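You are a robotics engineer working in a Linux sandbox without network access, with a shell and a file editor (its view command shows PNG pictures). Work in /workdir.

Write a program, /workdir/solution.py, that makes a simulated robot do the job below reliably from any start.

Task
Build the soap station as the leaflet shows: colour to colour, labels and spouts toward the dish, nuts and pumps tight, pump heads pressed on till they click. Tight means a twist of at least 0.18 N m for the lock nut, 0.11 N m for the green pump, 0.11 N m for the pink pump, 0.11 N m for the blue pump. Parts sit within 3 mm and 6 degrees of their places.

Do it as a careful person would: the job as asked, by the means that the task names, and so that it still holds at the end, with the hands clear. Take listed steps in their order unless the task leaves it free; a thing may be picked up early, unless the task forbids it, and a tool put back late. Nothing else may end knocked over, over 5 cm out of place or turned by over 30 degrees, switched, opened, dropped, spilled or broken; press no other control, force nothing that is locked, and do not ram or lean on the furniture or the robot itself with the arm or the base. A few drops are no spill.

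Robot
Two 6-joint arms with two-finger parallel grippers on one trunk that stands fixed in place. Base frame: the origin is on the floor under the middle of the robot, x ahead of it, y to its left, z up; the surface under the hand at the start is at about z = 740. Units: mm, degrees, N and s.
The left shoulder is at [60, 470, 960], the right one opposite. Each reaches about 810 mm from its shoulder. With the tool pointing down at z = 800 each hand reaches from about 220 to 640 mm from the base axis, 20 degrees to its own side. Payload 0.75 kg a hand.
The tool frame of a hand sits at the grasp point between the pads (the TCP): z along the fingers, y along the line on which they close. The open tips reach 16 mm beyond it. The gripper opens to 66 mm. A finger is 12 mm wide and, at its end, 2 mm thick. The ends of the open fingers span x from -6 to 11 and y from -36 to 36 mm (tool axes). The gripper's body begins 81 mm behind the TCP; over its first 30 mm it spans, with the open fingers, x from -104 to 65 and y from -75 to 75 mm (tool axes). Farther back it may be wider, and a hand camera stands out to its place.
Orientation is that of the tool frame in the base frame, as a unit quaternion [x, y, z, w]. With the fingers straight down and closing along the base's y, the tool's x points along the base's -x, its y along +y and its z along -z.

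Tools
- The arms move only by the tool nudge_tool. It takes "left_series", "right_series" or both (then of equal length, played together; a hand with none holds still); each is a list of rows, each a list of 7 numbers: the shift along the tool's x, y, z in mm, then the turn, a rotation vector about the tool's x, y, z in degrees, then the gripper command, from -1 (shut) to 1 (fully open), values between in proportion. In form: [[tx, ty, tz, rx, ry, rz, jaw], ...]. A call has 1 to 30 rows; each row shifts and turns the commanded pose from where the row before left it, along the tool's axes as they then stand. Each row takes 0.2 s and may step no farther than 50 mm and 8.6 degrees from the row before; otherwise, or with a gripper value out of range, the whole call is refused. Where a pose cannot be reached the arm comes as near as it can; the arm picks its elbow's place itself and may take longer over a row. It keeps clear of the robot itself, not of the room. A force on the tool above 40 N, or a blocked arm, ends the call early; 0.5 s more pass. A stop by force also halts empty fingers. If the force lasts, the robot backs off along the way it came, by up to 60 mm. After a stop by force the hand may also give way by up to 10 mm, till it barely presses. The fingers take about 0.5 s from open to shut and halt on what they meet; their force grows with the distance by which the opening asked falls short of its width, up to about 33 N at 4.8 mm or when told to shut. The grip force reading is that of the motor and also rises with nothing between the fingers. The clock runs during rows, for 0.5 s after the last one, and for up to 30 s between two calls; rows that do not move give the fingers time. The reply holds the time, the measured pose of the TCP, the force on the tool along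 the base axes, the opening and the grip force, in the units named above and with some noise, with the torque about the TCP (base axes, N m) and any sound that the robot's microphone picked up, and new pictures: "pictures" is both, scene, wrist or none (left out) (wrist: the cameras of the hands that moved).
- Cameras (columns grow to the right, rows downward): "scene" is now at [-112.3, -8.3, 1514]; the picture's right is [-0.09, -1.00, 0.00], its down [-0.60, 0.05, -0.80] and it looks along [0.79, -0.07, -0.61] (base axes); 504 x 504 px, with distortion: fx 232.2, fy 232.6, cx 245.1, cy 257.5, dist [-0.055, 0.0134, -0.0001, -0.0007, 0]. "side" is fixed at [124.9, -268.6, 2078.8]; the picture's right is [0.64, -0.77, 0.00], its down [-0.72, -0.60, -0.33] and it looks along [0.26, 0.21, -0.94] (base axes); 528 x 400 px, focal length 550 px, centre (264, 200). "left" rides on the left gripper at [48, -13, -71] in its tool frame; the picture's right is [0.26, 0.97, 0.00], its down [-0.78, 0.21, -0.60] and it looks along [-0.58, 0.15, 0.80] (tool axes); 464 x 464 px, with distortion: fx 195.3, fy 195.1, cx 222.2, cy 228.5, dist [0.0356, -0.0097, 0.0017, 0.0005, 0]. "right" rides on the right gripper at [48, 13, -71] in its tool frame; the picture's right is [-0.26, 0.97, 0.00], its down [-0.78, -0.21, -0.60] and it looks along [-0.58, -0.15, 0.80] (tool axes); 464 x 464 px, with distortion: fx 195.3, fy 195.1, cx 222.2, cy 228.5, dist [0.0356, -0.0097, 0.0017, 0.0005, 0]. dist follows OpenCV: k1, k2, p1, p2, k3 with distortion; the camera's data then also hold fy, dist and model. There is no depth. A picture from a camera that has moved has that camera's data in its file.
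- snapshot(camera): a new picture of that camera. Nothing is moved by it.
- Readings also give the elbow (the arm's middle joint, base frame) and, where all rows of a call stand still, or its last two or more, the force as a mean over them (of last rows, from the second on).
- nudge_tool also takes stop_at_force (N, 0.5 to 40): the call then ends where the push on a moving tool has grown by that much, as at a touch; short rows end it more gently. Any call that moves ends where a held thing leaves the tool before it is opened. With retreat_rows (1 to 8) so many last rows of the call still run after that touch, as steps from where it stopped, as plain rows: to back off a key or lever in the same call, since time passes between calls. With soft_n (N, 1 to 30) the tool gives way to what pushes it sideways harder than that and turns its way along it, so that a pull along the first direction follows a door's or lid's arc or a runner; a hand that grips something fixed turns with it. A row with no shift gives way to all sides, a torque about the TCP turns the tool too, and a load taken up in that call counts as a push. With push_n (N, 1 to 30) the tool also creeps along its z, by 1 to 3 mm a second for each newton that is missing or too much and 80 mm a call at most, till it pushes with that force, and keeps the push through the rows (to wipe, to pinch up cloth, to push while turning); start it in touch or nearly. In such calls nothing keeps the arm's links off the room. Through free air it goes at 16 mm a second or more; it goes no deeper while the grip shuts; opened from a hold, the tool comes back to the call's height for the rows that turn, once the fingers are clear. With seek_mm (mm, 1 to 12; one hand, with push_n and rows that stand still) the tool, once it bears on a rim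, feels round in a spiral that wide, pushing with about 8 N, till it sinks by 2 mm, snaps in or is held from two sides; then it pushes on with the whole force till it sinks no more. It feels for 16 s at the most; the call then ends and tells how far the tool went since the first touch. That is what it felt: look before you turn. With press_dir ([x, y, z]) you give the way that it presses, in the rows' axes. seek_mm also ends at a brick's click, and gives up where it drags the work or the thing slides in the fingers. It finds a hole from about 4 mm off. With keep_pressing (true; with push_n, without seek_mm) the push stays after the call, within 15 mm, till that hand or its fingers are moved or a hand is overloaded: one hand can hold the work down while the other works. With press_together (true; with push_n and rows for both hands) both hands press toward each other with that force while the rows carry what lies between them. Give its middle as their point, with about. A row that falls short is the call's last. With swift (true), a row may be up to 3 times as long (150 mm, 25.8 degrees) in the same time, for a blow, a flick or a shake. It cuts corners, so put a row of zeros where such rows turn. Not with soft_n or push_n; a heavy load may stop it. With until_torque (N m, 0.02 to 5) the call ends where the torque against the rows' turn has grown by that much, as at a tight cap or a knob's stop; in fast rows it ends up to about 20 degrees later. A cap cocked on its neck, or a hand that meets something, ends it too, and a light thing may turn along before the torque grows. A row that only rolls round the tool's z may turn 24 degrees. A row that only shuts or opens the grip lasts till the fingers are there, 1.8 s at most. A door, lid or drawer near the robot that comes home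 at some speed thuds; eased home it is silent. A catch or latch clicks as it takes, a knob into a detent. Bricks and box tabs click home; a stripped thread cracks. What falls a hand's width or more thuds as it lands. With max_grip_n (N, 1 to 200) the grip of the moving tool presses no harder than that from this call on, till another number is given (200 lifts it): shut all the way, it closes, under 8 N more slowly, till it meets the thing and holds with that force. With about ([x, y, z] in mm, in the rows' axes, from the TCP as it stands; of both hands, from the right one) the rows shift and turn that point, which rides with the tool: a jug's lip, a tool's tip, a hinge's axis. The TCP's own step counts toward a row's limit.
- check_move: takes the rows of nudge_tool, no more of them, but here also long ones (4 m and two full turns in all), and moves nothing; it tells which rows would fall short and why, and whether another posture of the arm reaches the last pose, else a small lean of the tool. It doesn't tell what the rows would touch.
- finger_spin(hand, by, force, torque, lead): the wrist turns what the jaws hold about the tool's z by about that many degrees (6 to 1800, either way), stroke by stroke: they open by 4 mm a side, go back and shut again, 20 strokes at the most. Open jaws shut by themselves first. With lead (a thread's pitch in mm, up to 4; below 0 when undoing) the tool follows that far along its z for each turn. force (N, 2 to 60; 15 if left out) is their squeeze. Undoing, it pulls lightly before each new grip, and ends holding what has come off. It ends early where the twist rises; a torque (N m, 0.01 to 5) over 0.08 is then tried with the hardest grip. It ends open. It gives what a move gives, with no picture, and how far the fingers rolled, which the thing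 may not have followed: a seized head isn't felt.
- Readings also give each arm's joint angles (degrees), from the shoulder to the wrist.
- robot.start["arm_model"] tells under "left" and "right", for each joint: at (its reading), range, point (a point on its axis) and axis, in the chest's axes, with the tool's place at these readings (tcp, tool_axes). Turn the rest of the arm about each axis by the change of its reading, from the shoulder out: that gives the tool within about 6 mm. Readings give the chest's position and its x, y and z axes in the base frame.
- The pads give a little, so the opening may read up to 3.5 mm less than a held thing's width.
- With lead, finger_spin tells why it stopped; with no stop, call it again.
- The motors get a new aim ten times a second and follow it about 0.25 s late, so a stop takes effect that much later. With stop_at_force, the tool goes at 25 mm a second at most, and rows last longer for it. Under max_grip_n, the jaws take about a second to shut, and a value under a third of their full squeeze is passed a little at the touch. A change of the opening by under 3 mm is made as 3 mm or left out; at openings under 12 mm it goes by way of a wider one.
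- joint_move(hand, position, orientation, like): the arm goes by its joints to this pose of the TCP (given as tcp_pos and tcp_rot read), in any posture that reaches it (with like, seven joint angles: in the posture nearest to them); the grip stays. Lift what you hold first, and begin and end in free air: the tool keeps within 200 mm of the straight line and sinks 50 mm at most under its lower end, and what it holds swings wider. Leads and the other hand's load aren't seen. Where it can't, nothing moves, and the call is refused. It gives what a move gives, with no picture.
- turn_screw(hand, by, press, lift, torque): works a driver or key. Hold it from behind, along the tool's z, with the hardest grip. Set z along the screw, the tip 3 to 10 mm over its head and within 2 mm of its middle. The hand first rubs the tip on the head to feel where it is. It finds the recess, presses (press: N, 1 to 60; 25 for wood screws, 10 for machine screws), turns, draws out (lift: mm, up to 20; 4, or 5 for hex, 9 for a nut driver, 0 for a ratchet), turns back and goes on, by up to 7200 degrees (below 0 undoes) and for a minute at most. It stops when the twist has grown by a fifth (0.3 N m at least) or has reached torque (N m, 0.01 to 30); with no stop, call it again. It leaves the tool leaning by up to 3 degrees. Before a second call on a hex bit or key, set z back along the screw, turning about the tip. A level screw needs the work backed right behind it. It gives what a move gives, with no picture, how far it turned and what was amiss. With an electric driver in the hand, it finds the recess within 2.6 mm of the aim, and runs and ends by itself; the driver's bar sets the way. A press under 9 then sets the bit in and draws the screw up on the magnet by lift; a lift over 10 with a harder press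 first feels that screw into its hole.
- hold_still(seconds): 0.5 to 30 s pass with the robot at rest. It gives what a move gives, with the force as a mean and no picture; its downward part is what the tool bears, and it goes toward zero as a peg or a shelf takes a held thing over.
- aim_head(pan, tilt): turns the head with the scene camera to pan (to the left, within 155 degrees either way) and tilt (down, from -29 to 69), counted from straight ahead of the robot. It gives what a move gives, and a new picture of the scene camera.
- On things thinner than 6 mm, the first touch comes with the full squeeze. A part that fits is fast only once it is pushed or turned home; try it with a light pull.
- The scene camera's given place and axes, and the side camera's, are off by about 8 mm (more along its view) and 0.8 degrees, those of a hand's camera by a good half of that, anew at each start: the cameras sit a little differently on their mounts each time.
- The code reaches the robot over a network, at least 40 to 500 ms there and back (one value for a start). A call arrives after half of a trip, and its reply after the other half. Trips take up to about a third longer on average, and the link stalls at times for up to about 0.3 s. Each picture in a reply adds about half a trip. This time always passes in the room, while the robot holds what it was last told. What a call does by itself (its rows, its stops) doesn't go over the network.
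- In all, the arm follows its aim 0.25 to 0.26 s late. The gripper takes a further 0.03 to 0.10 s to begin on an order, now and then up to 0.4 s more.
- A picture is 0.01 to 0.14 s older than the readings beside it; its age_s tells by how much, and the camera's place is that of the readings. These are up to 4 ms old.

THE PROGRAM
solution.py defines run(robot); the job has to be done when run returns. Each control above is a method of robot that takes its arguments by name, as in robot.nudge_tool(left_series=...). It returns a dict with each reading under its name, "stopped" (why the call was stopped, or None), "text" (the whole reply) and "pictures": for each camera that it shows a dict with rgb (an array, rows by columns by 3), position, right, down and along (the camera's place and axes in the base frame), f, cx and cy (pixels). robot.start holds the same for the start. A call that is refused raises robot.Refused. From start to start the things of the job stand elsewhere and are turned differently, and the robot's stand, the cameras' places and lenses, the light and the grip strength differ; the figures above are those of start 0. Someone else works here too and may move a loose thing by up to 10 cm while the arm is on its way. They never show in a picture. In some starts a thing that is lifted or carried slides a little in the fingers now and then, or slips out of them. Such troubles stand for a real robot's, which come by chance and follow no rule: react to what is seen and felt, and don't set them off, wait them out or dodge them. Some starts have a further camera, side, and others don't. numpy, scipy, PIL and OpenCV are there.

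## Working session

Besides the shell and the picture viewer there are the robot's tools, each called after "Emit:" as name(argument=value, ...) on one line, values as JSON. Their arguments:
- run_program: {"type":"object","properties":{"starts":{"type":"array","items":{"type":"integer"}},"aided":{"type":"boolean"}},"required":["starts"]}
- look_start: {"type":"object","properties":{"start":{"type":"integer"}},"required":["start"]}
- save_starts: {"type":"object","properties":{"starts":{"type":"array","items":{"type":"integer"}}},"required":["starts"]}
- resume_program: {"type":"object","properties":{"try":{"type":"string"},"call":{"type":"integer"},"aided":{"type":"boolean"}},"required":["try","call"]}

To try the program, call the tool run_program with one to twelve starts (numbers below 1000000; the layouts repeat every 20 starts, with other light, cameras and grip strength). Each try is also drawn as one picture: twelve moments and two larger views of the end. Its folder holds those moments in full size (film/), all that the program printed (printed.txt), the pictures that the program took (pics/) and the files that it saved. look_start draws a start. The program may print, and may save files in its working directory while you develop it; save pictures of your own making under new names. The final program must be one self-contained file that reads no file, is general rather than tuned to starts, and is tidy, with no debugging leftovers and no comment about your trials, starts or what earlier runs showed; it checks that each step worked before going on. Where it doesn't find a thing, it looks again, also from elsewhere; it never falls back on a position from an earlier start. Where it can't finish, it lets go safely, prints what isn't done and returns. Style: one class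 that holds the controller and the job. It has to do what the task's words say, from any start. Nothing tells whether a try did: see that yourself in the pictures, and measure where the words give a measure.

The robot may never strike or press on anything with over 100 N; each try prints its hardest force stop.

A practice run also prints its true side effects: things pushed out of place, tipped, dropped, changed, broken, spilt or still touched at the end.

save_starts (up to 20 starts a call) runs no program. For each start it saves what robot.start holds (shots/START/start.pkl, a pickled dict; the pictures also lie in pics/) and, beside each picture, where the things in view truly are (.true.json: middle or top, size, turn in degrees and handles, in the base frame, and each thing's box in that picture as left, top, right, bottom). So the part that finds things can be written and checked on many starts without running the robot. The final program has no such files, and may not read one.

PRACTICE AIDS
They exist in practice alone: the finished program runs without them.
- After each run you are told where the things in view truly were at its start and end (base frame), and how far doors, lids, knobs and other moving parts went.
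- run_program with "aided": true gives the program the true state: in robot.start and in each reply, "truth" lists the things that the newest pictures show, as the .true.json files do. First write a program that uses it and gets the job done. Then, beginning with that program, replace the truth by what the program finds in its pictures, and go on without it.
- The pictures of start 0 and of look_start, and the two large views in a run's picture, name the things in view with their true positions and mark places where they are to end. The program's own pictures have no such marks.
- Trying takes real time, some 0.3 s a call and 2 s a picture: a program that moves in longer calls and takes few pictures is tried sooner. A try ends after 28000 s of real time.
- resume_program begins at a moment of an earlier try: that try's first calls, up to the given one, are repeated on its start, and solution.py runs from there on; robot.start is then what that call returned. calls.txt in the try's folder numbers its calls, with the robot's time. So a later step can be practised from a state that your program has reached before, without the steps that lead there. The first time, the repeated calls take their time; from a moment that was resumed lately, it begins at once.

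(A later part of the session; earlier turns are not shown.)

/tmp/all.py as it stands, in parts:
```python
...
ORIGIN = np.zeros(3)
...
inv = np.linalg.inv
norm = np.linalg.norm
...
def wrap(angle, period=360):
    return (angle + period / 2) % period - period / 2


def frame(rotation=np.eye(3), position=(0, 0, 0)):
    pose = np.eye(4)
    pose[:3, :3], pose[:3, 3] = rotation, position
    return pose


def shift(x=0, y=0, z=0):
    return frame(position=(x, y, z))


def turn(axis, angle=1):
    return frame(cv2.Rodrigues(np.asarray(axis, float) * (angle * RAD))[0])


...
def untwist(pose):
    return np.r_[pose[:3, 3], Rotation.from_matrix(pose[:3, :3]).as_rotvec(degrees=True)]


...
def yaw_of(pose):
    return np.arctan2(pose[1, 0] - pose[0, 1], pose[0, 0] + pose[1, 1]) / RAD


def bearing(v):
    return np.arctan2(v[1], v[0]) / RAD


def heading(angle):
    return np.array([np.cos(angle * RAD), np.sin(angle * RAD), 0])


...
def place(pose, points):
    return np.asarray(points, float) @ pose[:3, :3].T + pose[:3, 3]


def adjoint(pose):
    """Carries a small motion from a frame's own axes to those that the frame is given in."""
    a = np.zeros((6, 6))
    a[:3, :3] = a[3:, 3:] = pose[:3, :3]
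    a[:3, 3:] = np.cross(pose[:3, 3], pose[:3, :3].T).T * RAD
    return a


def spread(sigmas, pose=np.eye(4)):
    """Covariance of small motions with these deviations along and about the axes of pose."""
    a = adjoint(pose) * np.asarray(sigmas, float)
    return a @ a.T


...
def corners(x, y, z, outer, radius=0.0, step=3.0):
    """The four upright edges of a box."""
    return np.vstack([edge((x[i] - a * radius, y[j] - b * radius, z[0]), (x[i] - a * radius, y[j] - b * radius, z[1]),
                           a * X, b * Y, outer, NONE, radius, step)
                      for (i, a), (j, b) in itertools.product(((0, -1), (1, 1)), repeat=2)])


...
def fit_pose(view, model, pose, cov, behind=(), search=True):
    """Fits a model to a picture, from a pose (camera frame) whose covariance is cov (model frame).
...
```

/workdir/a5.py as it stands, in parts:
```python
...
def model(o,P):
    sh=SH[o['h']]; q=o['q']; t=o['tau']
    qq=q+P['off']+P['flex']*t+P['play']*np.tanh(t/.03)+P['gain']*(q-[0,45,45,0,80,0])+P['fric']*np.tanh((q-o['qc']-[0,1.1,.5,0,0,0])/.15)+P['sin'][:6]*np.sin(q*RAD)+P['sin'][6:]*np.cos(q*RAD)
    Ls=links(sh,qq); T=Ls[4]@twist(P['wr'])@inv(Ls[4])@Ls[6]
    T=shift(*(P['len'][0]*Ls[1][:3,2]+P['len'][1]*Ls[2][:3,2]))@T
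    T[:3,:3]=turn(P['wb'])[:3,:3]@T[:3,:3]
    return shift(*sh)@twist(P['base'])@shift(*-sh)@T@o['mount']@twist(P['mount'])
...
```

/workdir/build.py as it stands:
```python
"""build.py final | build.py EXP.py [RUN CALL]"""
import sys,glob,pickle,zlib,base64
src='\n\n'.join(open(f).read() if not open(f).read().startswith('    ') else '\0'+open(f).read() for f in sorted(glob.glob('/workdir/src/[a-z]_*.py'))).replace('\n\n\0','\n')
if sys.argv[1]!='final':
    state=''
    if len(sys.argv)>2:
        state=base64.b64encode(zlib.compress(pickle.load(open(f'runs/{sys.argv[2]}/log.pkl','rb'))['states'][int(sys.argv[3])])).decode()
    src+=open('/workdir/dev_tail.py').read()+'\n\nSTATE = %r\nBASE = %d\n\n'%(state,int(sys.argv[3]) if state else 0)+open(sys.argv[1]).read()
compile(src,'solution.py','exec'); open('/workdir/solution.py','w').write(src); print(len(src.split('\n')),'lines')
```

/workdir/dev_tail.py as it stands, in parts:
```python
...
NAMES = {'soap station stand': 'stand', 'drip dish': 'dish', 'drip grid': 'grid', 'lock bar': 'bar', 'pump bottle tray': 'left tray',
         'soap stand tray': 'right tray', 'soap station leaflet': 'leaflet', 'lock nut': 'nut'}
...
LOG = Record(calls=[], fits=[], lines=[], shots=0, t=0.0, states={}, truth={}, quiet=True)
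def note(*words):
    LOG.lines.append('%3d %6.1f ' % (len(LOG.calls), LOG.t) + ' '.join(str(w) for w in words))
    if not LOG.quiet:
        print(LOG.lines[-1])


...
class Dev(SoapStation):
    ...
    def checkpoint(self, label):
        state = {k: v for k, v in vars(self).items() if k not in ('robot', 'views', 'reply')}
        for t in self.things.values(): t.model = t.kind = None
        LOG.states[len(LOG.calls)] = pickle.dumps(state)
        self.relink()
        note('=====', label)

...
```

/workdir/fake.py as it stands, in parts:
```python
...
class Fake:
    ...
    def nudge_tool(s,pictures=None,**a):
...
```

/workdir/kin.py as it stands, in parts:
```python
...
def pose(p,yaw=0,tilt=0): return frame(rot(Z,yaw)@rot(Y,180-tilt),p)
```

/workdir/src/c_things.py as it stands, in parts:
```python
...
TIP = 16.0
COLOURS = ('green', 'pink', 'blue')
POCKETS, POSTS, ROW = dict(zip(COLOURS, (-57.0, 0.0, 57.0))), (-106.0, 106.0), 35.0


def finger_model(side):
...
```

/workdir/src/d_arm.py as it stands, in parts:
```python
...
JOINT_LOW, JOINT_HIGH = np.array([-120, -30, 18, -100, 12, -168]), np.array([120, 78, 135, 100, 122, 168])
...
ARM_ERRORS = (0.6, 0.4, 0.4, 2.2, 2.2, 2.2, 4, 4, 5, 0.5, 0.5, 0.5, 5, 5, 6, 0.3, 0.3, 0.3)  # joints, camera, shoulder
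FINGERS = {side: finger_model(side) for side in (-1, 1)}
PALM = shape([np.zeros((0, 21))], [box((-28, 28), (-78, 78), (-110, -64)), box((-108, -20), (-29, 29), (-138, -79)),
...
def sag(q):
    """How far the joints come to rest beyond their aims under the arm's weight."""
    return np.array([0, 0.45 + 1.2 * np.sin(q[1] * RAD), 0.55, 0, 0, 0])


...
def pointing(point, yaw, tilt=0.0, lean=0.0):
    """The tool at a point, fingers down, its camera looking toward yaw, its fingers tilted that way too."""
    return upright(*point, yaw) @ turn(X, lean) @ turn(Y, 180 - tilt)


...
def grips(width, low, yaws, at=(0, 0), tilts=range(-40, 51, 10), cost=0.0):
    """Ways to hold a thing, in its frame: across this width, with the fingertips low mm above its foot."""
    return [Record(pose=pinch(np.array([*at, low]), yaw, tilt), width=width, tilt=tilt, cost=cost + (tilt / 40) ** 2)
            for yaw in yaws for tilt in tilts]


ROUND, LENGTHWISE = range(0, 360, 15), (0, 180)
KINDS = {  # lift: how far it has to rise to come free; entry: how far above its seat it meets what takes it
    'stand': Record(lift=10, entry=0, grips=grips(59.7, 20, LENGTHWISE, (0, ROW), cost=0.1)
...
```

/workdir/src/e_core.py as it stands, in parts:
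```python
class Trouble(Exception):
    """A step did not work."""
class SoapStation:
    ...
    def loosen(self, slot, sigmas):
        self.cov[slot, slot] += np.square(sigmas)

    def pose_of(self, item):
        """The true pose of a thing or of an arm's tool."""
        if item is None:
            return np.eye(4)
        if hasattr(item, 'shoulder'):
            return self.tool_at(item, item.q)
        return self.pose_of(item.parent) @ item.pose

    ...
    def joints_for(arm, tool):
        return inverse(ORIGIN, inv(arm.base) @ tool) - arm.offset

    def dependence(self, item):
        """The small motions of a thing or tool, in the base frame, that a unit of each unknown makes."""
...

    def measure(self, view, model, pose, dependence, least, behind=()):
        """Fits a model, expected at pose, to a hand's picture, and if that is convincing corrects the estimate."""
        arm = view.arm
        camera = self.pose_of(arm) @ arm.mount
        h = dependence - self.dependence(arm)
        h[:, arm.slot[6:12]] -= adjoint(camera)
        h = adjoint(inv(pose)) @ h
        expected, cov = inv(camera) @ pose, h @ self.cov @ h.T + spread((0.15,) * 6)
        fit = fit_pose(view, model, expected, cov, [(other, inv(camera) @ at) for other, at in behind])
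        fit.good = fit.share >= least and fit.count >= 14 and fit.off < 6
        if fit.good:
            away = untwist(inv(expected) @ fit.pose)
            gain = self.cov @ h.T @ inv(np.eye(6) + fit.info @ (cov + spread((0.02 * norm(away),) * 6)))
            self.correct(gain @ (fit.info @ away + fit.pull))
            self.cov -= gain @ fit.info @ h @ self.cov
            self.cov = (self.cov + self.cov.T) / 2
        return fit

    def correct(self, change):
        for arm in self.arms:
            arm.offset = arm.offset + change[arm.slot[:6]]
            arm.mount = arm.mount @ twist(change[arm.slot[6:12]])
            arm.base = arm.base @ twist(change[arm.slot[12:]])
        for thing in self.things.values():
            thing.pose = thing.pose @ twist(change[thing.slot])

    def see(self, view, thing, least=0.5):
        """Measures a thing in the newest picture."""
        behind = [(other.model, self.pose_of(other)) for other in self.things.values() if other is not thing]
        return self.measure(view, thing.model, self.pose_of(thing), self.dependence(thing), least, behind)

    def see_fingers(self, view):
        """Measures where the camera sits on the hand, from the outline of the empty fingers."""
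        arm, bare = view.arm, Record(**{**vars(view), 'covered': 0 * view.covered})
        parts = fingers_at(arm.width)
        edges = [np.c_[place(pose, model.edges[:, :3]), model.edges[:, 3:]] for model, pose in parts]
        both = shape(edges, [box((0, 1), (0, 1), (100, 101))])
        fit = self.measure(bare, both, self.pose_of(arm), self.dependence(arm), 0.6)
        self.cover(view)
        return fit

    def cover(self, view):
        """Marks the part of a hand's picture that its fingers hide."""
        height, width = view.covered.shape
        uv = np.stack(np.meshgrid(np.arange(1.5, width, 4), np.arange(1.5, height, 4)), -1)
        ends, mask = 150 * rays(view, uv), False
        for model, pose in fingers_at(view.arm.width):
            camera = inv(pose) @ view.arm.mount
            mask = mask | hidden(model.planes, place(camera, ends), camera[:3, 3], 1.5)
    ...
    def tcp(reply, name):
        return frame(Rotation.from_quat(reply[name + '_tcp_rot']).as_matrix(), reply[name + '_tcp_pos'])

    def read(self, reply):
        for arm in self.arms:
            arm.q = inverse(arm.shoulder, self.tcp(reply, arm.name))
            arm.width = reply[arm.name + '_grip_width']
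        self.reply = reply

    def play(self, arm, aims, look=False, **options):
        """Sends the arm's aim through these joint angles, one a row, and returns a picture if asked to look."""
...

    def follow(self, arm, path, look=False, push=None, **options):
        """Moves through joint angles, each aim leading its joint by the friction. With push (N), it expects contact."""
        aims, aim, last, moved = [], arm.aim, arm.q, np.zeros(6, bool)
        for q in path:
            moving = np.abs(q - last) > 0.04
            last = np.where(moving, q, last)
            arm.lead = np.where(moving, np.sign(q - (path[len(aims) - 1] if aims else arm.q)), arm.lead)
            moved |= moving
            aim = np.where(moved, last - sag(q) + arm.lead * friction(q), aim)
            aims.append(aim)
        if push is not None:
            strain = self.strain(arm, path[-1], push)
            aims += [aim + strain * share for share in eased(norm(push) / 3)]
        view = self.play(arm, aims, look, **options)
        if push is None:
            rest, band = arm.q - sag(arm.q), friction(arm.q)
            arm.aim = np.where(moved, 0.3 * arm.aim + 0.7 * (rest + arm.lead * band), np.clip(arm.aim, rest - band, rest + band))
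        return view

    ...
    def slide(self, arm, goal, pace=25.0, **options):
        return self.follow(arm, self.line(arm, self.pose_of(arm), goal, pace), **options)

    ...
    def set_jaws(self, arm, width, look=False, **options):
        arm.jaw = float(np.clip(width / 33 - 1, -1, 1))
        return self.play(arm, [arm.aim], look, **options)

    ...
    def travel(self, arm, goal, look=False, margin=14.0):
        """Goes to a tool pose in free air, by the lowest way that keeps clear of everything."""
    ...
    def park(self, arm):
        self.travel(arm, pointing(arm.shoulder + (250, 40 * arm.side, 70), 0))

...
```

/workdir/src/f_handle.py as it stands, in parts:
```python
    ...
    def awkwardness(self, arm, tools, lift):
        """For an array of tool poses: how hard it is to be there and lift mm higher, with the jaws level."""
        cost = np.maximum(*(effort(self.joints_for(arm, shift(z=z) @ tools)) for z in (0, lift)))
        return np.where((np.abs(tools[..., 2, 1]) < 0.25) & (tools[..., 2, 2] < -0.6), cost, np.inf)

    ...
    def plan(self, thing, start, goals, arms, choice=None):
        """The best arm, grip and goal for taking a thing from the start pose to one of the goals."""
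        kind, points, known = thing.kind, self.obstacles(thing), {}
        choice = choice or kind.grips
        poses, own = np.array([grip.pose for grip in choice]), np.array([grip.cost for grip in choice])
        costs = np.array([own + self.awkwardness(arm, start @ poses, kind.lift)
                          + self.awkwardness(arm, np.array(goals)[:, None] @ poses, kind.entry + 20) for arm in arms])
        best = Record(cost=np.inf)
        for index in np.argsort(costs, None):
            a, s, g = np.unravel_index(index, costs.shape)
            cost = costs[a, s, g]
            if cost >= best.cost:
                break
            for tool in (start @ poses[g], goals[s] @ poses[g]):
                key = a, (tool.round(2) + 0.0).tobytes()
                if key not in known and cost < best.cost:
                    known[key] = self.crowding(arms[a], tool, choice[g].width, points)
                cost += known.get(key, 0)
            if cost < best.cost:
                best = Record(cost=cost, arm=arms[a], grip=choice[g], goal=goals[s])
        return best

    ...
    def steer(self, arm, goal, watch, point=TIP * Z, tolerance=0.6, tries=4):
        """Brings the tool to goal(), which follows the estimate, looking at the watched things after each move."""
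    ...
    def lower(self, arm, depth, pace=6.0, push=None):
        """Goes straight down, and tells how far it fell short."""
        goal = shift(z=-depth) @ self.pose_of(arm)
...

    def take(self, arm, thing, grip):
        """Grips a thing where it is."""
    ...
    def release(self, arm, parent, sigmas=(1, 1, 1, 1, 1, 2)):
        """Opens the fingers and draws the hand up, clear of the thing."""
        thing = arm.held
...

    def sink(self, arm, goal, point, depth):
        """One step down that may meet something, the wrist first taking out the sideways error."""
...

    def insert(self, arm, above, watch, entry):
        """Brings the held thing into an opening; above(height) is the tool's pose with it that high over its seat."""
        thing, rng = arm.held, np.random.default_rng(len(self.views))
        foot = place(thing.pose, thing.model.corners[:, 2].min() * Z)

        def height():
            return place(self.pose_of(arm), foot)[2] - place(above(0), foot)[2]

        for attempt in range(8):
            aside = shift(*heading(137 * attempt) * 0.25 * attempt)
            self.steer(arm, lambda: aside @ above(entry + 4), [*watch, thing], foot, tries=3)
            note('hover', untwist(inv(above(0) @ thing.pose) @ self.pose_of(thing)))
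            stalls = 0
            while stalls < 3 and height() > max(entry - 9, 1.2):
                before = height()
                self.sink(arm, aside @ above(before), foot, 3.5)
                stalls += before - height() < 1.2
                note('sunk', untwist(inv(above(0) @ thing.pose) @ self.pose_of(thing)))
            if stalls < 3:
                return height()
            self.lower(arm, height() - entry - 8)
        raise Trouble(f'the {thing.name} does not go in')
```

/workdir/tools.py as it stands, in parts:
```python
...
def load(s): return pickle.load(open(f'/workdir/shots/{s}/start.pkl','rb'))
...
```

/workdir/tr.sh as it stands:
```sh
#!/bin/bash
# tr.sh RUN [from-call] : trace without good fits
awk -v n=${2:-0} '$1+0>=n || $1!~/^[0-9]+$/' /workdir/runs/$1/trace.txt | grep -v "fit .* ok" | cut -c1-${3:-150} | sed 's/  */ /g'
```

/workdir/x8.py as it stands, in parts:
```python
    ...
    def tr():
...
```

```bash
cd /workdir
python - <<'E'
import re
p='src/e_core.py'; s=open(p).read()
old=s[s.index("    def measure(self"):s.index("    def correct(self")]
new='''    def match(self, view, model, pose, dependence, behind=(), doubt=0.0):
        """Fits a model, expected at pose, to a hand's picture; doubt is a further covariance of that pose."""
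        arm = view.arm
        camera = self.pose_of(arm) @ arm.mount
        h = dependence - self.dependence(arm)
        h[:, arm.slot[6:12]] -= adjoint(camera)
        h = adjoint(inv(pose)) @ h
        expected, cov = inv(camera) @ pose, h @ self.cov @ h.T + spread((0.15,) * 6) + doubt
        fit = fit_pose(view, model, expected, cov, [(other, inv(camera) @ at) for other, at in behind])
        fit.h, fit.prior, fit.away = h, cov, untwist(inv(expected) @ fit.pose)
        return fit

    def absorb(self, fit, least):
        """Corrects the estimate by a fit, if that is convincing."""
        fit.good = fit.share >= least and fit.count >= 14 and fit.off < 6
        if fit.good:
            gain = self.cov @ fit.h.T @ inv(np.eye(6) + fit.info @ (fit.prior + spread((0.02 * norm(fit.away),) * 6)))
            self.correct(gain @ (fit.info @ fit.away + fit.pull))
            self.cov -= gain @ fit.info @ fit.h @ self.cov
            self.cov = (self.cov + self.cov.T) / 2
        return fit

'''
s=s.replace(old,new)
old=s[s.index("    def see(self"):s.index("    def see_fingers")]
new='''    def see(self, view, thing, least=0.5):
        """Measures a thing in the newest picture, allowing that it has slid if it then fits clearly better."""
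        behind = [(other.model, self.pose_of(other)) for other in self.things.values() if other is not thing]
        known = view, thing.model, self.pose_of(thing), self.dependence(thing), behind
        fit = self.match(*known)
        if fit.share < 0.8 or fit.off > 4:
            doubt = self.slack(thing)
            slid = self.match(*known, doubt)
            if slid.share > least + 0.1 and slid.count > 1.15 * fit.count * (fit.off < 4) + 8:
                self.cov[np.ix_(thing.slot, thing.slot)] += doubt
                fit = slid
        return self.absorb(fit, least)

    def slack(self, thing):
        """The covariance of the ways in which a thing may have slid: in the fingers, on its seat or on the table."""
        if hasattr(thing.parent, 'shoulder'):
            return spread((3, 0.3, 3, 1, 5, 2), inv(thing.pose) @ shift(z=10))
        if thing.parent is not None:
            return spread((1.5, 1.5, 3, 2, 2, 3))
        return spread((5, 5, 0.5, 0.3, 0.3, 4), turn(thing.pose[:3, :3].T @ Z * 0) @ frame(thing.pose[:3, :3].T))

'''
new=new.replace("turn(thing.pose[:3, :3].T @ Z * 0) @ ","")
s=s.replace(old,new)
s=s.replace("fit = self.measure(bare, both, self.pose_of(arm), self.dependence(arm), 0.6)","fit = self.absorb(self.match(bare, both, self.pose_of(arm), self.dependence(arm)), 0.6)")
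open(p,'w').write(s)

p='dev_tail.py'; s=open(p).read()
old=s[s.index("    def measure(self"):s.index("    def follow(self")]
new='''    def match(self, view, model, pose, dependence, behind=(), doubt=0.0):
        fit = super().match(view, model, pose, dependence, behind, doubt)
        fit.name = next((n for n, t in self.things.items() if t.model is model and np.allclose(self.pose_of(t), pose)), 'fingers')
        fit.view, fit.expected, fit.wide = view, inv(self.pose_of(view.arm) @ view.arm.mount) @ pose, np.ndim(doubt) > 0
        return fit

    def absorb(self, fit, least):
        super().absorb(fit, least); view = fit.view
        LOG.fits.append(dict(call=len(LOG.calls), name=fit.name, arm=view.arm.name, expected=fit.expected, pose=fit.pose, good=fit.good, cov=fit.cov,
                             width=view.arm.width, mount=view.arm.mount, cam=self.pose_of(view.arm) @ view.arm.mount, q=view.arm.q, share=fit.share,
                             world={n: self.pose_of(t) for n, t in self.things.items()}))
        if fit.count or fit.share: note('   fit', fit.name, ('SLID' if fit.wide else 'ok ') if fit.good else 'BAD', 'share %.2f n %d off %.1f' % (fit.share, fit.count, fit.off), fit.away.round(1))
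        return fit

'''
s=s.replace(old,new); open(p,'w').write(s)

p='src/d_arm.py'; s=open(p).read()
old=s[s.index("KINDS = {"):]
new='''
def handling(lift, entry, ways, rest=0.0, twist=0.0):
    """lift: the rise that frees a thing; entry and rest: how far above its seat it meets its opening and comes to lie."""
    return Record(lift=lift, entry=entry, rest=rest, twist=twist, grips=ways)


KINDS = {
    'dish': handling(30, 6, grips(44, 7.5, LENGTHWISE)),
    'grid': handling(30, 11.8, grips(36, 12.5, LENGTHWISE)),
    'bottle': handling(35, 20, grips(22, 88, ROUND)),
    'bar': handling(40, 27.5, grips(37.8, 0, LENGTHWISE)),
    'nut': handling(30, 14, grips(24.6, 3, ROUND), rest=7.7, twist=0.18),
    'pump': handling(95, 15.3, grips(30, 3, ROUND), rest=8, twist=0.11),
    'head': handling(30, 11, grips(22.8, 3, (-120, -105, -90, -75, -60))
                     + grips(22.8, 3, (60, 75, 90, 105, 120), cost=0.5), rest=4),
}
'''
s=s.replace(old,new); open(p,'w').write(s)
E
cat > src/g_fasten.py <<'E'
    # ------------------------------------------------------------ screwing and pressing

    def access(self, point):
        """The arm and the least tilt with which the fingertips come down on a point."""
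        ways = [Record(arm=arm, tilt=tilt, tool=pointing(ORIGIN, bearing(point - arm.shoulder), tilt) @ shift(z=-TIP))
                for arm in self.arms for tilt in range(0, 41, 2)]
        for way in ways:
            way.cost = self.awkwardness(way.arm, shift(*point) @ way.tool, 10) + (way.tilt / 5) ** 2
        return min(ways, key=lambda way: way.cost)

    def rolled(self, arm, tool, angle):
        """A tool pose, turned about its own axis until the last joint has this angle."""
        return tool @ turn(Z, angle - self.joints_for(arm, tool)[5])

    def roll(self, arm, angle, step=24.0, **options):
        """Turns the last joint alone, and tells the torque that it then bears."""
        count, aim = int(abs(angle) / step) + 1, arm.aim + angle * np.eye(6)[5]
        rows = [[0, 0, 0, 0, 0, float(angle / count), arm.jaw]] * count
        self.read(self.robot.nudge_tool(**{arm.name + '_series': rows}, **options))
        torque = -np.dot(self.reply[arm.name + '_ft_torque'], self.tcp(self.reply, arm.name)[:3, 2])
        stopped, arm.aim = self.reply['stopped'], arm.q if self.reply['stopped'] else aim
        if stopped:
            self.play(arm, [np.r_[aim[:5], arm.q[5]]])
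        note('roll', arm.q[5].round(1), 'torque %.3f' % torque, arm.width, stopped or '')
        return Record(torque=torque * np.sign(angle), stopped=stopped)

    def screw(self, thing):
        """Runs a nut or pump down its thread by strokes of the wrist, and tightens it."""
        stand, width = self.things['stand'], thing.kind.grips[0].width
        way = self.access(place(self.pose_of(stand), (*thing.seat[:2, 3], BAR_TOP)))
        arm, frictions = way.arm, []
        self.make_room(arm)

        def goal(height=0.0):
            axis = place(self.pose_of(stand), (*thing.pose[:2, 3], BAR_TOP + 12))
            tool = shift(*axis + (height + 0.25 * way.tilt) * Z) @ way.tool @ shift(z=8.5)
            return self.rolled(arm, tool, -STROKE / 2)

        arm.jaw = (width + 13) / 33 - 1
        self.watch(self.travel(arm, goal(55), look=True), stand, thing)
        self.steer(arm, lambda: goal(32), [stand, thing], tolerance=1.5)
        for stroke in range(20):
            self.steer(arm, goal, [stand, thing], 8 * Z, tolerance=1.0, tries=3)
            self.level(arm, lambda: goal()[2, 3])
            left = self.off_seat(thing)[2]
            self.set_jaws(arm, 0)
            note('stroke', stroke, 'left %.1f' % left, untwist(inv(goal()) @ self.pose_of(arm)), arm.width)
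            if abs(arm.width - width + 1) > 3:
                raise Trouble(f'the {thing.name} is not in the fingers')
            turned = self.roll(arm, STROKE, 24 if left > 3 else 10.1, until_torque=0.07)
            tight = turned.stopped and self.tighten(arm, thing, np.mean(frictions or [0.1]))
            self.set_jaws(arm, width + 13)
            if tight:
                self.watch(self.slide(arm, shift(z=40) @ self.pose_of(arm), 12, look=True), stand, thing)
                return
            frictions.append(self.roll(arm, -STROKE / 2 - arm.q[5]).torque)
            self.loosen(thing.slot, (0.1, 0.1, 1.5, 0.2, 0.2, 0))
        raise Trouble(f'the {thing.name} does not get tight')

    def tighten(self, arm, thing, friction):
        """Turns on by small steps, and tells whether the twist has clearly passed the one asked for."""
        twists = []
        while len(twists) < 14 and arm.q[5] < JOINT_HIGH[5]:
            twists.append(self.roll(arm, 3).torque - friction)
            if len(twists) > 2 and np.mean(twists[-3:]) > thing.kind.twist + 0.07:
                return True
        return False

    def level(self, arm, height):
        """Brings the tool to within a little of a height."""
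        for _ in range(3):
            excess = self.pose_of(arm)[2, 3] - height()
            if -1.5 < excess < 2.5:
                break
            self.lower(arm, excess - 0.5)

    def press(self, thing):
        """Presses a head onto its pump with the shut fingers, until it clicks."""
        stand = self.things['stand']

        def top():
            return place(self.pose_of(thing), thing.model.corners[:, 2].max() * Z)

        way = self.access(top())
        arm = way.arm
        self.make_room(arm)
        tool = way.tool @ turn(Z, wrap(yaw_of(way.tool @ turn(Y, 180)) - yaw_of(self.pose_of(thing)) + 90, 360) * 0)
        arm.jaw = -1.0
        self.watch(self.travel(arm, shift(*top() + 30 * Z) @ tool, look=True), stand, thing)
        self.steer(arm, lambda: shift(*top() + 4 * Z) @ tool, [stand, thing], tolerance=1.0)
        touch = shift(z=top()[2] - place(self.pose_of(arm), TIP * Z)[2]) @ self.pose_of(arm)
        for force in (4, 8, 12, 16, 20, 25, 30, 35):
            self.slide(arm, touch, 4, push=-force * Z)
            touch = self.pose_of(arm)
            note('press', force, place(inv(self.pose_of(stand)), place(touch, TIP * Z)), self.reply[arm.name + '_force'])
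            if 'click' in self.reply['text']:
                break
        self.watch(self.slide(arm, shift(z=30) @ self.pose_of(arm), 8, look=True), stand, thing)
E
cat > src/h_job.py <<'E'
    # ------------------------------------------------------------ the job

    def watch(self, view, *things):
        return [self.see(view, thing) for thing in things]

    def make_room(self, arm):
        for other in self.arms:
            if other is not arm and norm(self.pose_of(other)[:2, 3] - other.shoulder[:2]) > 300:
                self.park(other)

    def off_seat(self, thing):
        return untwist(inv(self.pose_of(self.things['stand']) @ thing.seat) @ self.pose_of(thing))

    def put(self, thing, seats, hosts):
        """Carries a thing to one of its seats on the stand."""
        stand, kind = self.things['stand'], thing.kind
        way = self.plan(thing, self.pose_of(thing), [self.pose_of(stand) @ seat for seat in seats], self.arms)
        arm, thing.seat = way.arm, inv(self.pose_of(stand)) @ way.goal
        note('plan', thing.name, way.cost, arm.name, way.grip.tilt)
        self.make_room(arm)
        self.take(arm, thing, way.grip)

        def above(height):
            offsets = [place(host.pose, host.model.corners[:, 2].max() * Z) - host.seat[:3, 3] for host in hosts]
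            aside = np.mean(offsets or [ORIGIN], 0) * (1, 1, 0)
            return shift(z=height) @ self.pose_of(stand) @ shift(*aside) @ thing.seat @ inv(thing.pose)

        tube = -thing.model.corners[:, 2].min()
        self.see(self.slide(arm, shift(z=kind.lift) @ self.pose_of(arm), 12, look=True), thing)
        self.watch(self.travel(arm, above(kind.entry + tube + 22), look=True), stand, *hosts, thing)
        if tube > 1:
            self.steer(arm, lambda: above(kind.entry + tube + 8), [stand, *hosts, thing], place(thing.pose, -tube * Z), 2)
            self.watch(self.slide(arm, above(kind.entry + tube - 25), 8, look=True), stand, *hosts, thing)
        self.insert(arm, above, [stand, *hosts])
        self.watch(self.release(arm, stand), stand, thing)
        note('left', self.off_seat(thing))
E
python - <<'E'
p='/workdir/src/f_handle.py'; s=open(p).read()
old=s[s.index("    def insert(self"):]
new='''    def seek(self, arm):
        """Lets the hand feel round for the opening."""
        down = [float(v) for v in inv(self.pose_of(arm))[:3, :3] @ -Z]
        self.play(arm, [arm.aim], push_n=5, seek_mm=4, press_dir=down)
        self.play(arm, [arm.q - sag(arm.q)])

    def insert(self, arm, above, watch):
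        """Sets the held thing into its opening; above(height) is the tool's pose with it that high over its seat."""
        thing, kind = arm.held, arm.held.kind
        foot, inside = thing.pose[:3, 3], max(kind.entry - 9, (kind.entry + 3 * kind.rest) / 4)

        def height():
            return place(self.pose_of(arm), foot)[2] - place(above(0), foot)[2]

        for attempt in range(8):
            aside = shift(*heading(137 * attempt) * 0.25 * attempt)
            self.steer(arm, lambda: aside @ above(kind.entry + 4), [*watch, thing], foot, tries=3)
            note('hover', self.off_seat(thing))
            stalls = 0
            while stalls < 3 and height() > inside:
                before = height()
                self.sink(arm, aside @ above(before), foot, 3.5)
                stalls += before - height() < 1.2
                note('sunk', self.off_seat(thing))
            if height() > inside and kind.rest and attempt:
                self.seek(arm)
                note('sought', self.off_seat(thing))
            if height() <= inside + 1:
                self.lower(arm, height() - kind.rest, 5, 2)
                note('down', self.off_seat(thing))
                return
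            self.lower(arm, height() - kind.entry - 8)
        raise Trouble(f'the {thing.name} does not go in')
'''
s=s.replace(old,new)
s=s.replace("kind.entry + 20) for arm","kind.entry + 20 - thing.model.corners[:, 2].min()) for arm")
open(p,'w').write(s)
p='/workdir/src/c_things.py'; s=open(p).read()
s=s.replace("(-106.0, 106.0), 35.0\n","(-106.0, 106.0), 35.0\nBAR_TOP = 105.0\n"); open(p,'w').write(s)
p='/workdir/src/d_arm.py'; s=open(p).read()
s=s.replace("FINGERS = {","STROKE = 290.0\nFINGERS = {"); open(p,'w').write(s)
E
cat > x9.py <<'E'
def experiment(s):
    T=s.things; st=T['stand']; a=s.arms[1]
    if T['nut 1'].parent is None:
        s.set_jaws(a,36); s.slide(a,shift(z=45)@s.pose_of(a),12)
        s.put(T['nut 1'],[shift(106,ROW,105)@turn(Z,k) for k in ROUND],[]); s.checkpoint('nut put')
        s.screw(T['nut 1']); s.checkpoint('nut tight')
    for c in ('green',):
        t=T[c+' pump']
        if t.parent is None:
            s.put(t,[shift(POCKETS[c],ROW,109)@turn(Z,k) for k in ROUND],[T[c+' bottle']]); s.checkpoint('pump put')
        s.screw(t); s.checkpoint('pump tight')
E
python build.py x9.py 020_start14 275
```

```text
1353 lines
```

Emit:
resume_program(try="020_start14", call=275, aided=true)

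```text
start 14: the program ran to its end; ended at 777 s after 206 calls; force stops 0; side effects: none; picture: runs/021_start14/film.png
truly, at the start (base frame, mm): soap station stand middle [427.0, -15.0, 800.0], turned 13.0 degrees; drip dish middle [376.0, -200.0, 752.0], turned 0.0 degrees; drip grid middle [376.0, -275.0, 754.0], turned 0.0 degrees; lock bar middle [426.0, -347.0, 760.0], turned 0.0 degrees; green pump bottle middle [462.0, 201.0, 800.0], turned -90.0 degrees; pink pump bottle middle [462.0, 349.0, 800.0], turned -90.0 degrees; blue pump bottle middle [462.0, 275.0, 800.0], turned -90.0 degrees; lock nut middle [517.0, -211.0, 753.0], turned 86.0 degrees; lock nut middle [495.0, -259.0, 753.0], turned 79.0 degrees; green pump middle [390.0, 275.0, 802.0], turned -90.0 degrees; green pump head middle [317.0, 200.0, 753.0], turned -25.0 degrees; pink pump middle [390.0, 201.0, 802.0], turned -90.0 degrees; pink pump head middle [317.0, 274.0, 753.0], turned -25.0 degrees; blue pump middle [390.0, 349.0, 802.0], turned -90.0 degrees; blue pump head middle [317.0, 348.0, 753.0], turned -25.0 degrees; pump bottle tray middle [426.0, 275.0, 779.0], turned -90.0 degrees
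truly, at the end (base frame, mm): soap station stand middle [452.0, 1.0, 800.0], turned 15.0 degrees; drip dish middle [461.0, -31.0, 760.0], turned 15.0 degrees; drip grid middle [461.0, -30.0, 766.0], turned -165.0 degrees; lock bar middle [444.0, 34.0, 841.0], turned -164.0 degrees; green pump bottle middle [388.0, 20.0, 808.0], turned 15.0 degrees; pink pump bottle middle [443.0, 35.0, 808.0], turned 15.0 degrees; blue pump bottle middle [498.0, 51.0, 808.0], turned 15.0 degrees; lock nut middle [545.0, 63.0, 855.0], turned -4.0 degrees; lock nut middle [341.0, 6.0, 855.0], turned -29.0 degrees; green pump middle [390.0, 275.0, 802.0], turned -90.0 degrees; green pump head middle [317.0, 200.0, 753.0], turned -25.0 degrees; pink pump middle [390.0, 201.0, 802.0], turned -90.0 degrees; pink pump head middle [317.0, 274.0, 753.0], turned -25.0 degrees; blue pump middle [390.0, 349.0, 802.0], turned -90.0 degrees; blue pump head middle [317.0, 348.0, 753.0], turned -25.0 degrees; soap station leaflet middle [720.0, 50.0, 873.0], turned -97.0 degrees

<run_path>.Trouble: the left arm was stopped: stopped in row 2 (left hand): the held thing left the tool; the commanded pose is now the measured one
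```

```bash
cd /workdir; ./tr.sh 021_start14 189 140
```

```text
277 491.8 plan nut 1 2.8831634853313624 right 40
286 504.6 gripped nut 1 24.0 of 24.6 [-0.52 0.84 0.31 -0.05 -0.27 0.12]
291 516.7 hover [-0.32 0.21 17.61 0.21 -0.24 0.11]
292 518.6 sunk [-1.88 -1.03 9.28 -0.22 0.05 -0.04]
293 520.4 sunk [-1.36 -0.78 9.04 -0.09 -0.57 -0.31]
294 521.8 down [-1.35 -0.79 9.05 0.06 -0.71 -0.68]
296 525.2 left [-1.33 -0.77 9.57 0.1 -0.47 -0.57]
296 525.2 ===== nut put
302 539.7 fit nut 1 SLID share 0.74 n 54 off 2.1 [ 0.6 0.4 0.9 4. 1.2 -0.5]
306 544.1 stroke 0 left 10.0 [ 0.34 0.16 1.04 0.02 -0.32 0.08] 24.0
307 548.5 roll 144.5 torque 0.158 24.0 
309 553.5 roll -144.1 torque -0.232 37.8 
311 555.9 fit stand SLID share 0.74 n 218 off 2.5 [ 2.7 -9.7 0.1 -0.1 0.1 -5.7]
315 560.6 fit nut 1 SLID share 0.80 n 55 off 1.4 [-0.5 0.2 1.2 2.6 0.9 -0.6]
316 561.9 stroke 1 left 9.8 [ 1.71 -0.56 0.4 0.99 0.83 0.38] 24.6
317 567.5 roll 144.7 torque 0.154 24.3 
319 572.7 roll -144.2 torque -0.124 38.1 
321 574.7 fit stand SLID share 0.89 n 230 off 1.0 [ 2.1 -2.3 0.1 -0.2 -0.1 -1.2]
325 579.4 stroke 2 left 9.4 [-0.07 0.65 -0.73 0.82 1.89 0.28] 25.3
326 583.8 roll 144.7 torque 0.119 25.0 
328 588.2 roll -143.9 torque -0.082 37.8 
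330 590.5 fit stand SLID share 1.00 n 227 off 0.6 [ 0.9 2.6 -0.1 0. 0. 1. ]
338 599.7 stroke 3 left 8.4 [ 1.12 0.1 3.06 1.48 1.3 -0.09] 24.6
339 600.9 STOPPED nudge_tool stopped in row 3 (left hand): the torque grew by the amount asked; the commanded pose is now the measured one
340 601.8 roll -124.9 torque -0.121 25.3 stopped in row 3 (left hand): the torque grew by the amount asked; the commanded pose is now the m
341 602.6 roll -122.7 torque 0.264 25.3 
342 603.4 roll -119.8 torque 0.238 25.3 
343 604.2 roll -116.7 torque 0.239 25.3 
344 605.0 roll -113.7 torque 0.199 25.6 
345 606.0 roll -110.4 torque 0.228 25.3 
346 606.8 roll -107.8 torque 0.185 25.3 
347 607.6 roll -104.6 torque 0.190 25.3 
348 608.6 roll -101.8 torque 0.246 25.6 
349 609.4 roll -98.5 torque 0.218 25.9 
350 610.3 roll -95.6 torque 0.177 25.9 
351 611.1 roll -92.9 torque 0.243 25.6 
352 611.9 roll -89.7 torque 0.187 25.6 
353 612.7 roll -86.7 torque 0.181 25.6 
354 613.7 roll -83.5 torque 0.205 25.6 
356 616.1 roll -143.9 torque -0.120 37.8 
360 621.4 stroke 4 left 8.0 [ 0.57 -1.14 -1.69 1.75 2.1 -0.55] 25.0
361 625.8 roll 143.5 torque 0.170 24.3 
363 630.2 roll -144.0 torque -0.122 37.4 
365 632.4 fit stand SLID share 1.00 n 233 off 0.6 [ 2.4 1.7 -0.1 -0. -0. 0.6]
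373 642.7 stroke 5 left 7.2 [ 7.44 -1.06 4.48 1.85 3.68 -0.16] 22.4
374 644.6 STOPPED nudge_tool stopped in row 3 (left hand): the held thing left the tool; the commanded pose is now the measured one
375 645.8 roll -89.4 torque 0.023 0.0 stopped in row 3 (left hand): the held thing left the tool; the commanded pose is now the measured on
376 646.6 roll -87.0 torque 0.166 0.0 
377 647.4 roll -83.9 torque 0.145 0.0 
378 648.4 roll -80.8 torque 0.124 0.0 
379 649.2 roll -77.8 torque 0.125 0.0 
380 650.1 roll -74.9 torque 0.122 0.0 
381 651.0 roll -71.7 torque 0.062 0.0 
382 651.8 roll -69.1 torque 0.177 0.0 
383 652.8 roll -65.8 torque 0.153 0.0 
384 653.6 roll -62.9 torque 0.112 0.0 
385 654.4 roll -60.0 torque 0.172 0.0 
386 655.1 roll -56.7 torque 0.129 0.0 
387 655.9 roll -54.1 torque 0.128 0.0 
388 656.7 roll -51.0 torque 0.199 0.0 
389 657.5 roll -48.0 torque 0.125 0.0 
391 661.1 roll -143.9 torque -0.073 38.1 
393 663.5 fit stand SLID share 0.92 n 163 off 2.5 [ 5.1 9.3 -0.3 0.1 -0.2 4.3]
399 670.9 stroke 6 left 7.5 [-3.19 0.12 -0.28 -1.43 -0.22 -0.46] 24.3
400 675.7 roll 144.9 torque 0.160 24.6 
402 680.0 roll -144.0 torque -0.110 37.8 
404 682.2 fit stand SLID share 0.94 n 215 off 0.9 [1.3 2.3 0.4 0. 0. 1.7]
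410 689.4 stroke 7 left 6.1 [-5.12 1.22 1.38 -0.33 -1.41 -0.01] 25.0
411 693.8 roll 144.5 torque 0.142 24.3 
413 698.1 roll -143.9 torque -0.113 37.4 
415 700.1 fit stand SLID share 0.95 n 214 off 1.0 [2.2 3.6 0.3 0.1 0. 1.6]
422 708.4 stroke 8 left 4.7 [-1.63 0.24 -1.57 -0.91 0.09 -0.22] 24.6
423 712.0 roll 144.7 torque 0.141 24.0 
425 716.3 roll -143.6 torque -0.162 37.8 
429 721.0 stroke 9 left 5.5 [ 1.36 0.19 -1.11 -0.75 0.73 0.01] 24.0
430 723.7 STOPPED nudge_tool stopped in row 6 (left hand): the held thing left the tool; the commanded pose is now the measured one
431 724.7 roll -41.4 torque -0.147 0.0 stopped in row 6 (left hand): the held thing left the tool; the commanded pose is now the measured o
432 725.5 roll -39.3 torque 0.155 0.0 
433 726.2 roll -36.2 torque 0.176 0.0 
434 727.0 roll -33.1 torque 0.141 0.0 
435 727.8 roll -30.1 torque 0.110 0.0 
436 728.6 roll -27.1 torque 0.147 0.0 
437 729.4 roll -24.4 torque 0.168 0.0 
438 730.2 roll -21.1 torque 0.108 0.0 
439 731.0 roll -18.1 torque 0.109 0.0 
440 731.8 roll -15.2 torque 0.150 0.0 
441 732.5 roll -12.3 torque 0.136 0.0 
442 733.3 roll -9.4 torque 0.103 0.0 
443 734.1 roll -6.2 torque 0.151 0.0 
444 734.9 roll -3.1 torque 0.129 0.0 
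445 735.7 roll 0.1 torque 0.120 0.0 
447 738.9 roll -144.0 torque -0.141 38.1 
449 741.2 fit stand SLID share 0.81 n 214 off 1.6 [ 4.6 -1.9 -0.5 -0.4 -0.2 -1.6]
453 746.3 stroke 10 left 4.3 [ 2.11 -0.39 -1.31 0.14 0.16 0.04] 24.3
454 748.2 STOPPED nudge_tool stopped in row 4 (left hand): the torque grew by the amount asked; the commanded pose is now the measured one
455 749.1 roll -81.1 torque -0.352 24.3 stopped in row 4 (left hand): the torque grew by the amount asked; the commanded pose is now the me
456 749.9 roll -79.2 torque 0.141 24.3 
457 750.7 roll -76.2 torque 0.087 23.0 
458 751.6 roll -72.9 torque 0.123 22.4 
459 753.4 STOPPED nudge_tool stopped in row 1 (left hand): the held thing left the tool; the commanded pose is now the measured one
460 754.4 roll -69.7 torque -0.033 0.0 stopped in row 1 (left hand): the held thing left the tool; the commanded pose is now the measured o
461 755.1 roll -67.2 torque 0.124 0.0 
462 756.0 roll -64.3 torque 0.104 0.0 
463 756.8 roll -61.3 torque 0.133 0.0 
464 757.6 roll -58.3 torque 0.147 0.0 
465 758.4 roll -55.2 torque 0.111 0.0 
466 759.2 roll -52.3 torque 0.150 0.0 
467 760.0 roll -49.5 torque 0.157 0.0 
468 760.8 roll -46.2 torque 0.165 0.0 
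469 761.6 roll -43.5 torque 0.155 0.0 
470 762.5 roll -40.3 torque 0.131 0.0 
472 766.3 roll -143.9 torque -0.123 38.1 
474 768.6 fit stand SLID share 0.93 n 231 off 1.2 [ 4.3 0.1 -0.2 -0.2 0.1 -1.8]
479 774.6 stroke 11 left 4.9 [-1.37 0.35 0.38 -0.21 0.02 -0.07] 24.6
480 775.6 STOPPED nudge_tool stopped in row 2 (left hand): the torque grew by the amount asked; the commanded pose is now the measured one
481 777.1 STOPPED nudge_tool stopped in row 2 (left hand): the held thing left the tool; the commanded pose is now the measured one
481 777.1 e 1121, in screw
 turned = self.roll(arm, STROKE, 24 if left > 3 else 10.1, until_torque=0.07)
 File "solution.py", line 1094, in roll
 self.play(arm, [np.r_[aim[:5], arm.q[5]]])
 ~~~~~~~~~^^^^^^^^^^^^^^^^^^^^^^^^^^^^^^^^^
 File "solution.py", line 806, in play
 raise Trouble(f'the {arm.name} arm was stopped: {self.reply["stopped"]}')
<run_path>.Trouble: the left arm was stopped: stopped in row 2 (left hand): the held thing left the tool; the commanded pose is now the meas

481 777.1 cpu 8
```

```bash
cd /workdir; cat t9.py; python - <<'E'
from dev import *
import glob
for n in range(20):
    seen={}
    for f in glob.glob(f'shots/{n}/**/*.true.json',recursive=True):
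        d=json.load(open(f)); d=d if isinstance(d,list) else d.get('things',d)
        for t in d: seen[t['name']]=t
    l=seen.get('soap station leaflet'); tr=seen.get('pump bottle tray')
    print(n, l and (np.array(l['centre'])-[*tr['centre'][:2],0],l['yaw'],l.get('size')), [k for k in seen if k not in NAMES])
E
```

```text
from dev import *
def mk(n):
    st=load(n); st['truth']=truth(n); j=Dev(Record(start=st)); j.from_truth(); return j
if __name__=='__main__':
  for n in (9,13,14,12):
    s=mk(n); T=s.things; st=T['stand']
    for name,seat in [('dish',shift(0,-34,12)),('bar',shift(0,ROW,97)),('nut 1',shift(106,ROW,105)),('nut 2',shift(-106,ROW,105))]+[(c+' bottle',shift(POCKETS[c],ROW,12)) for c in COLOURS]+[(c+' pump',shift(POCKETS[c],ROW,109)) for c in COLOURS]+[(c+' head',shift(POCKETS[c],ROW,136)) for c in COLOURS]:
        t=T[name]; per=t.model.period if 'bottle' not in name else 360
        goals=[s.pose_of(st)@seat@turn(Z,a) for a in range(0,360,per or 15)]
        t0=time.time(); p=s.plan(t,s.pose_of(t),goals,s.arms); print(n,name,round(p.cost,2),(p.arm.name,p.grip.tilt) if p.cost<99 else '', round(time.time()-t0,2),end=' | ')
    print()
0 None []
1 None []
2 None []
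3 None []
4 None []
5 None []
6 None []
7 None []
8 None []
9 None []
10 None []
11 None []
12 None []
13 None []
14 None []
15 None []
16 None []
17 None []
18 None []
19 None []
```

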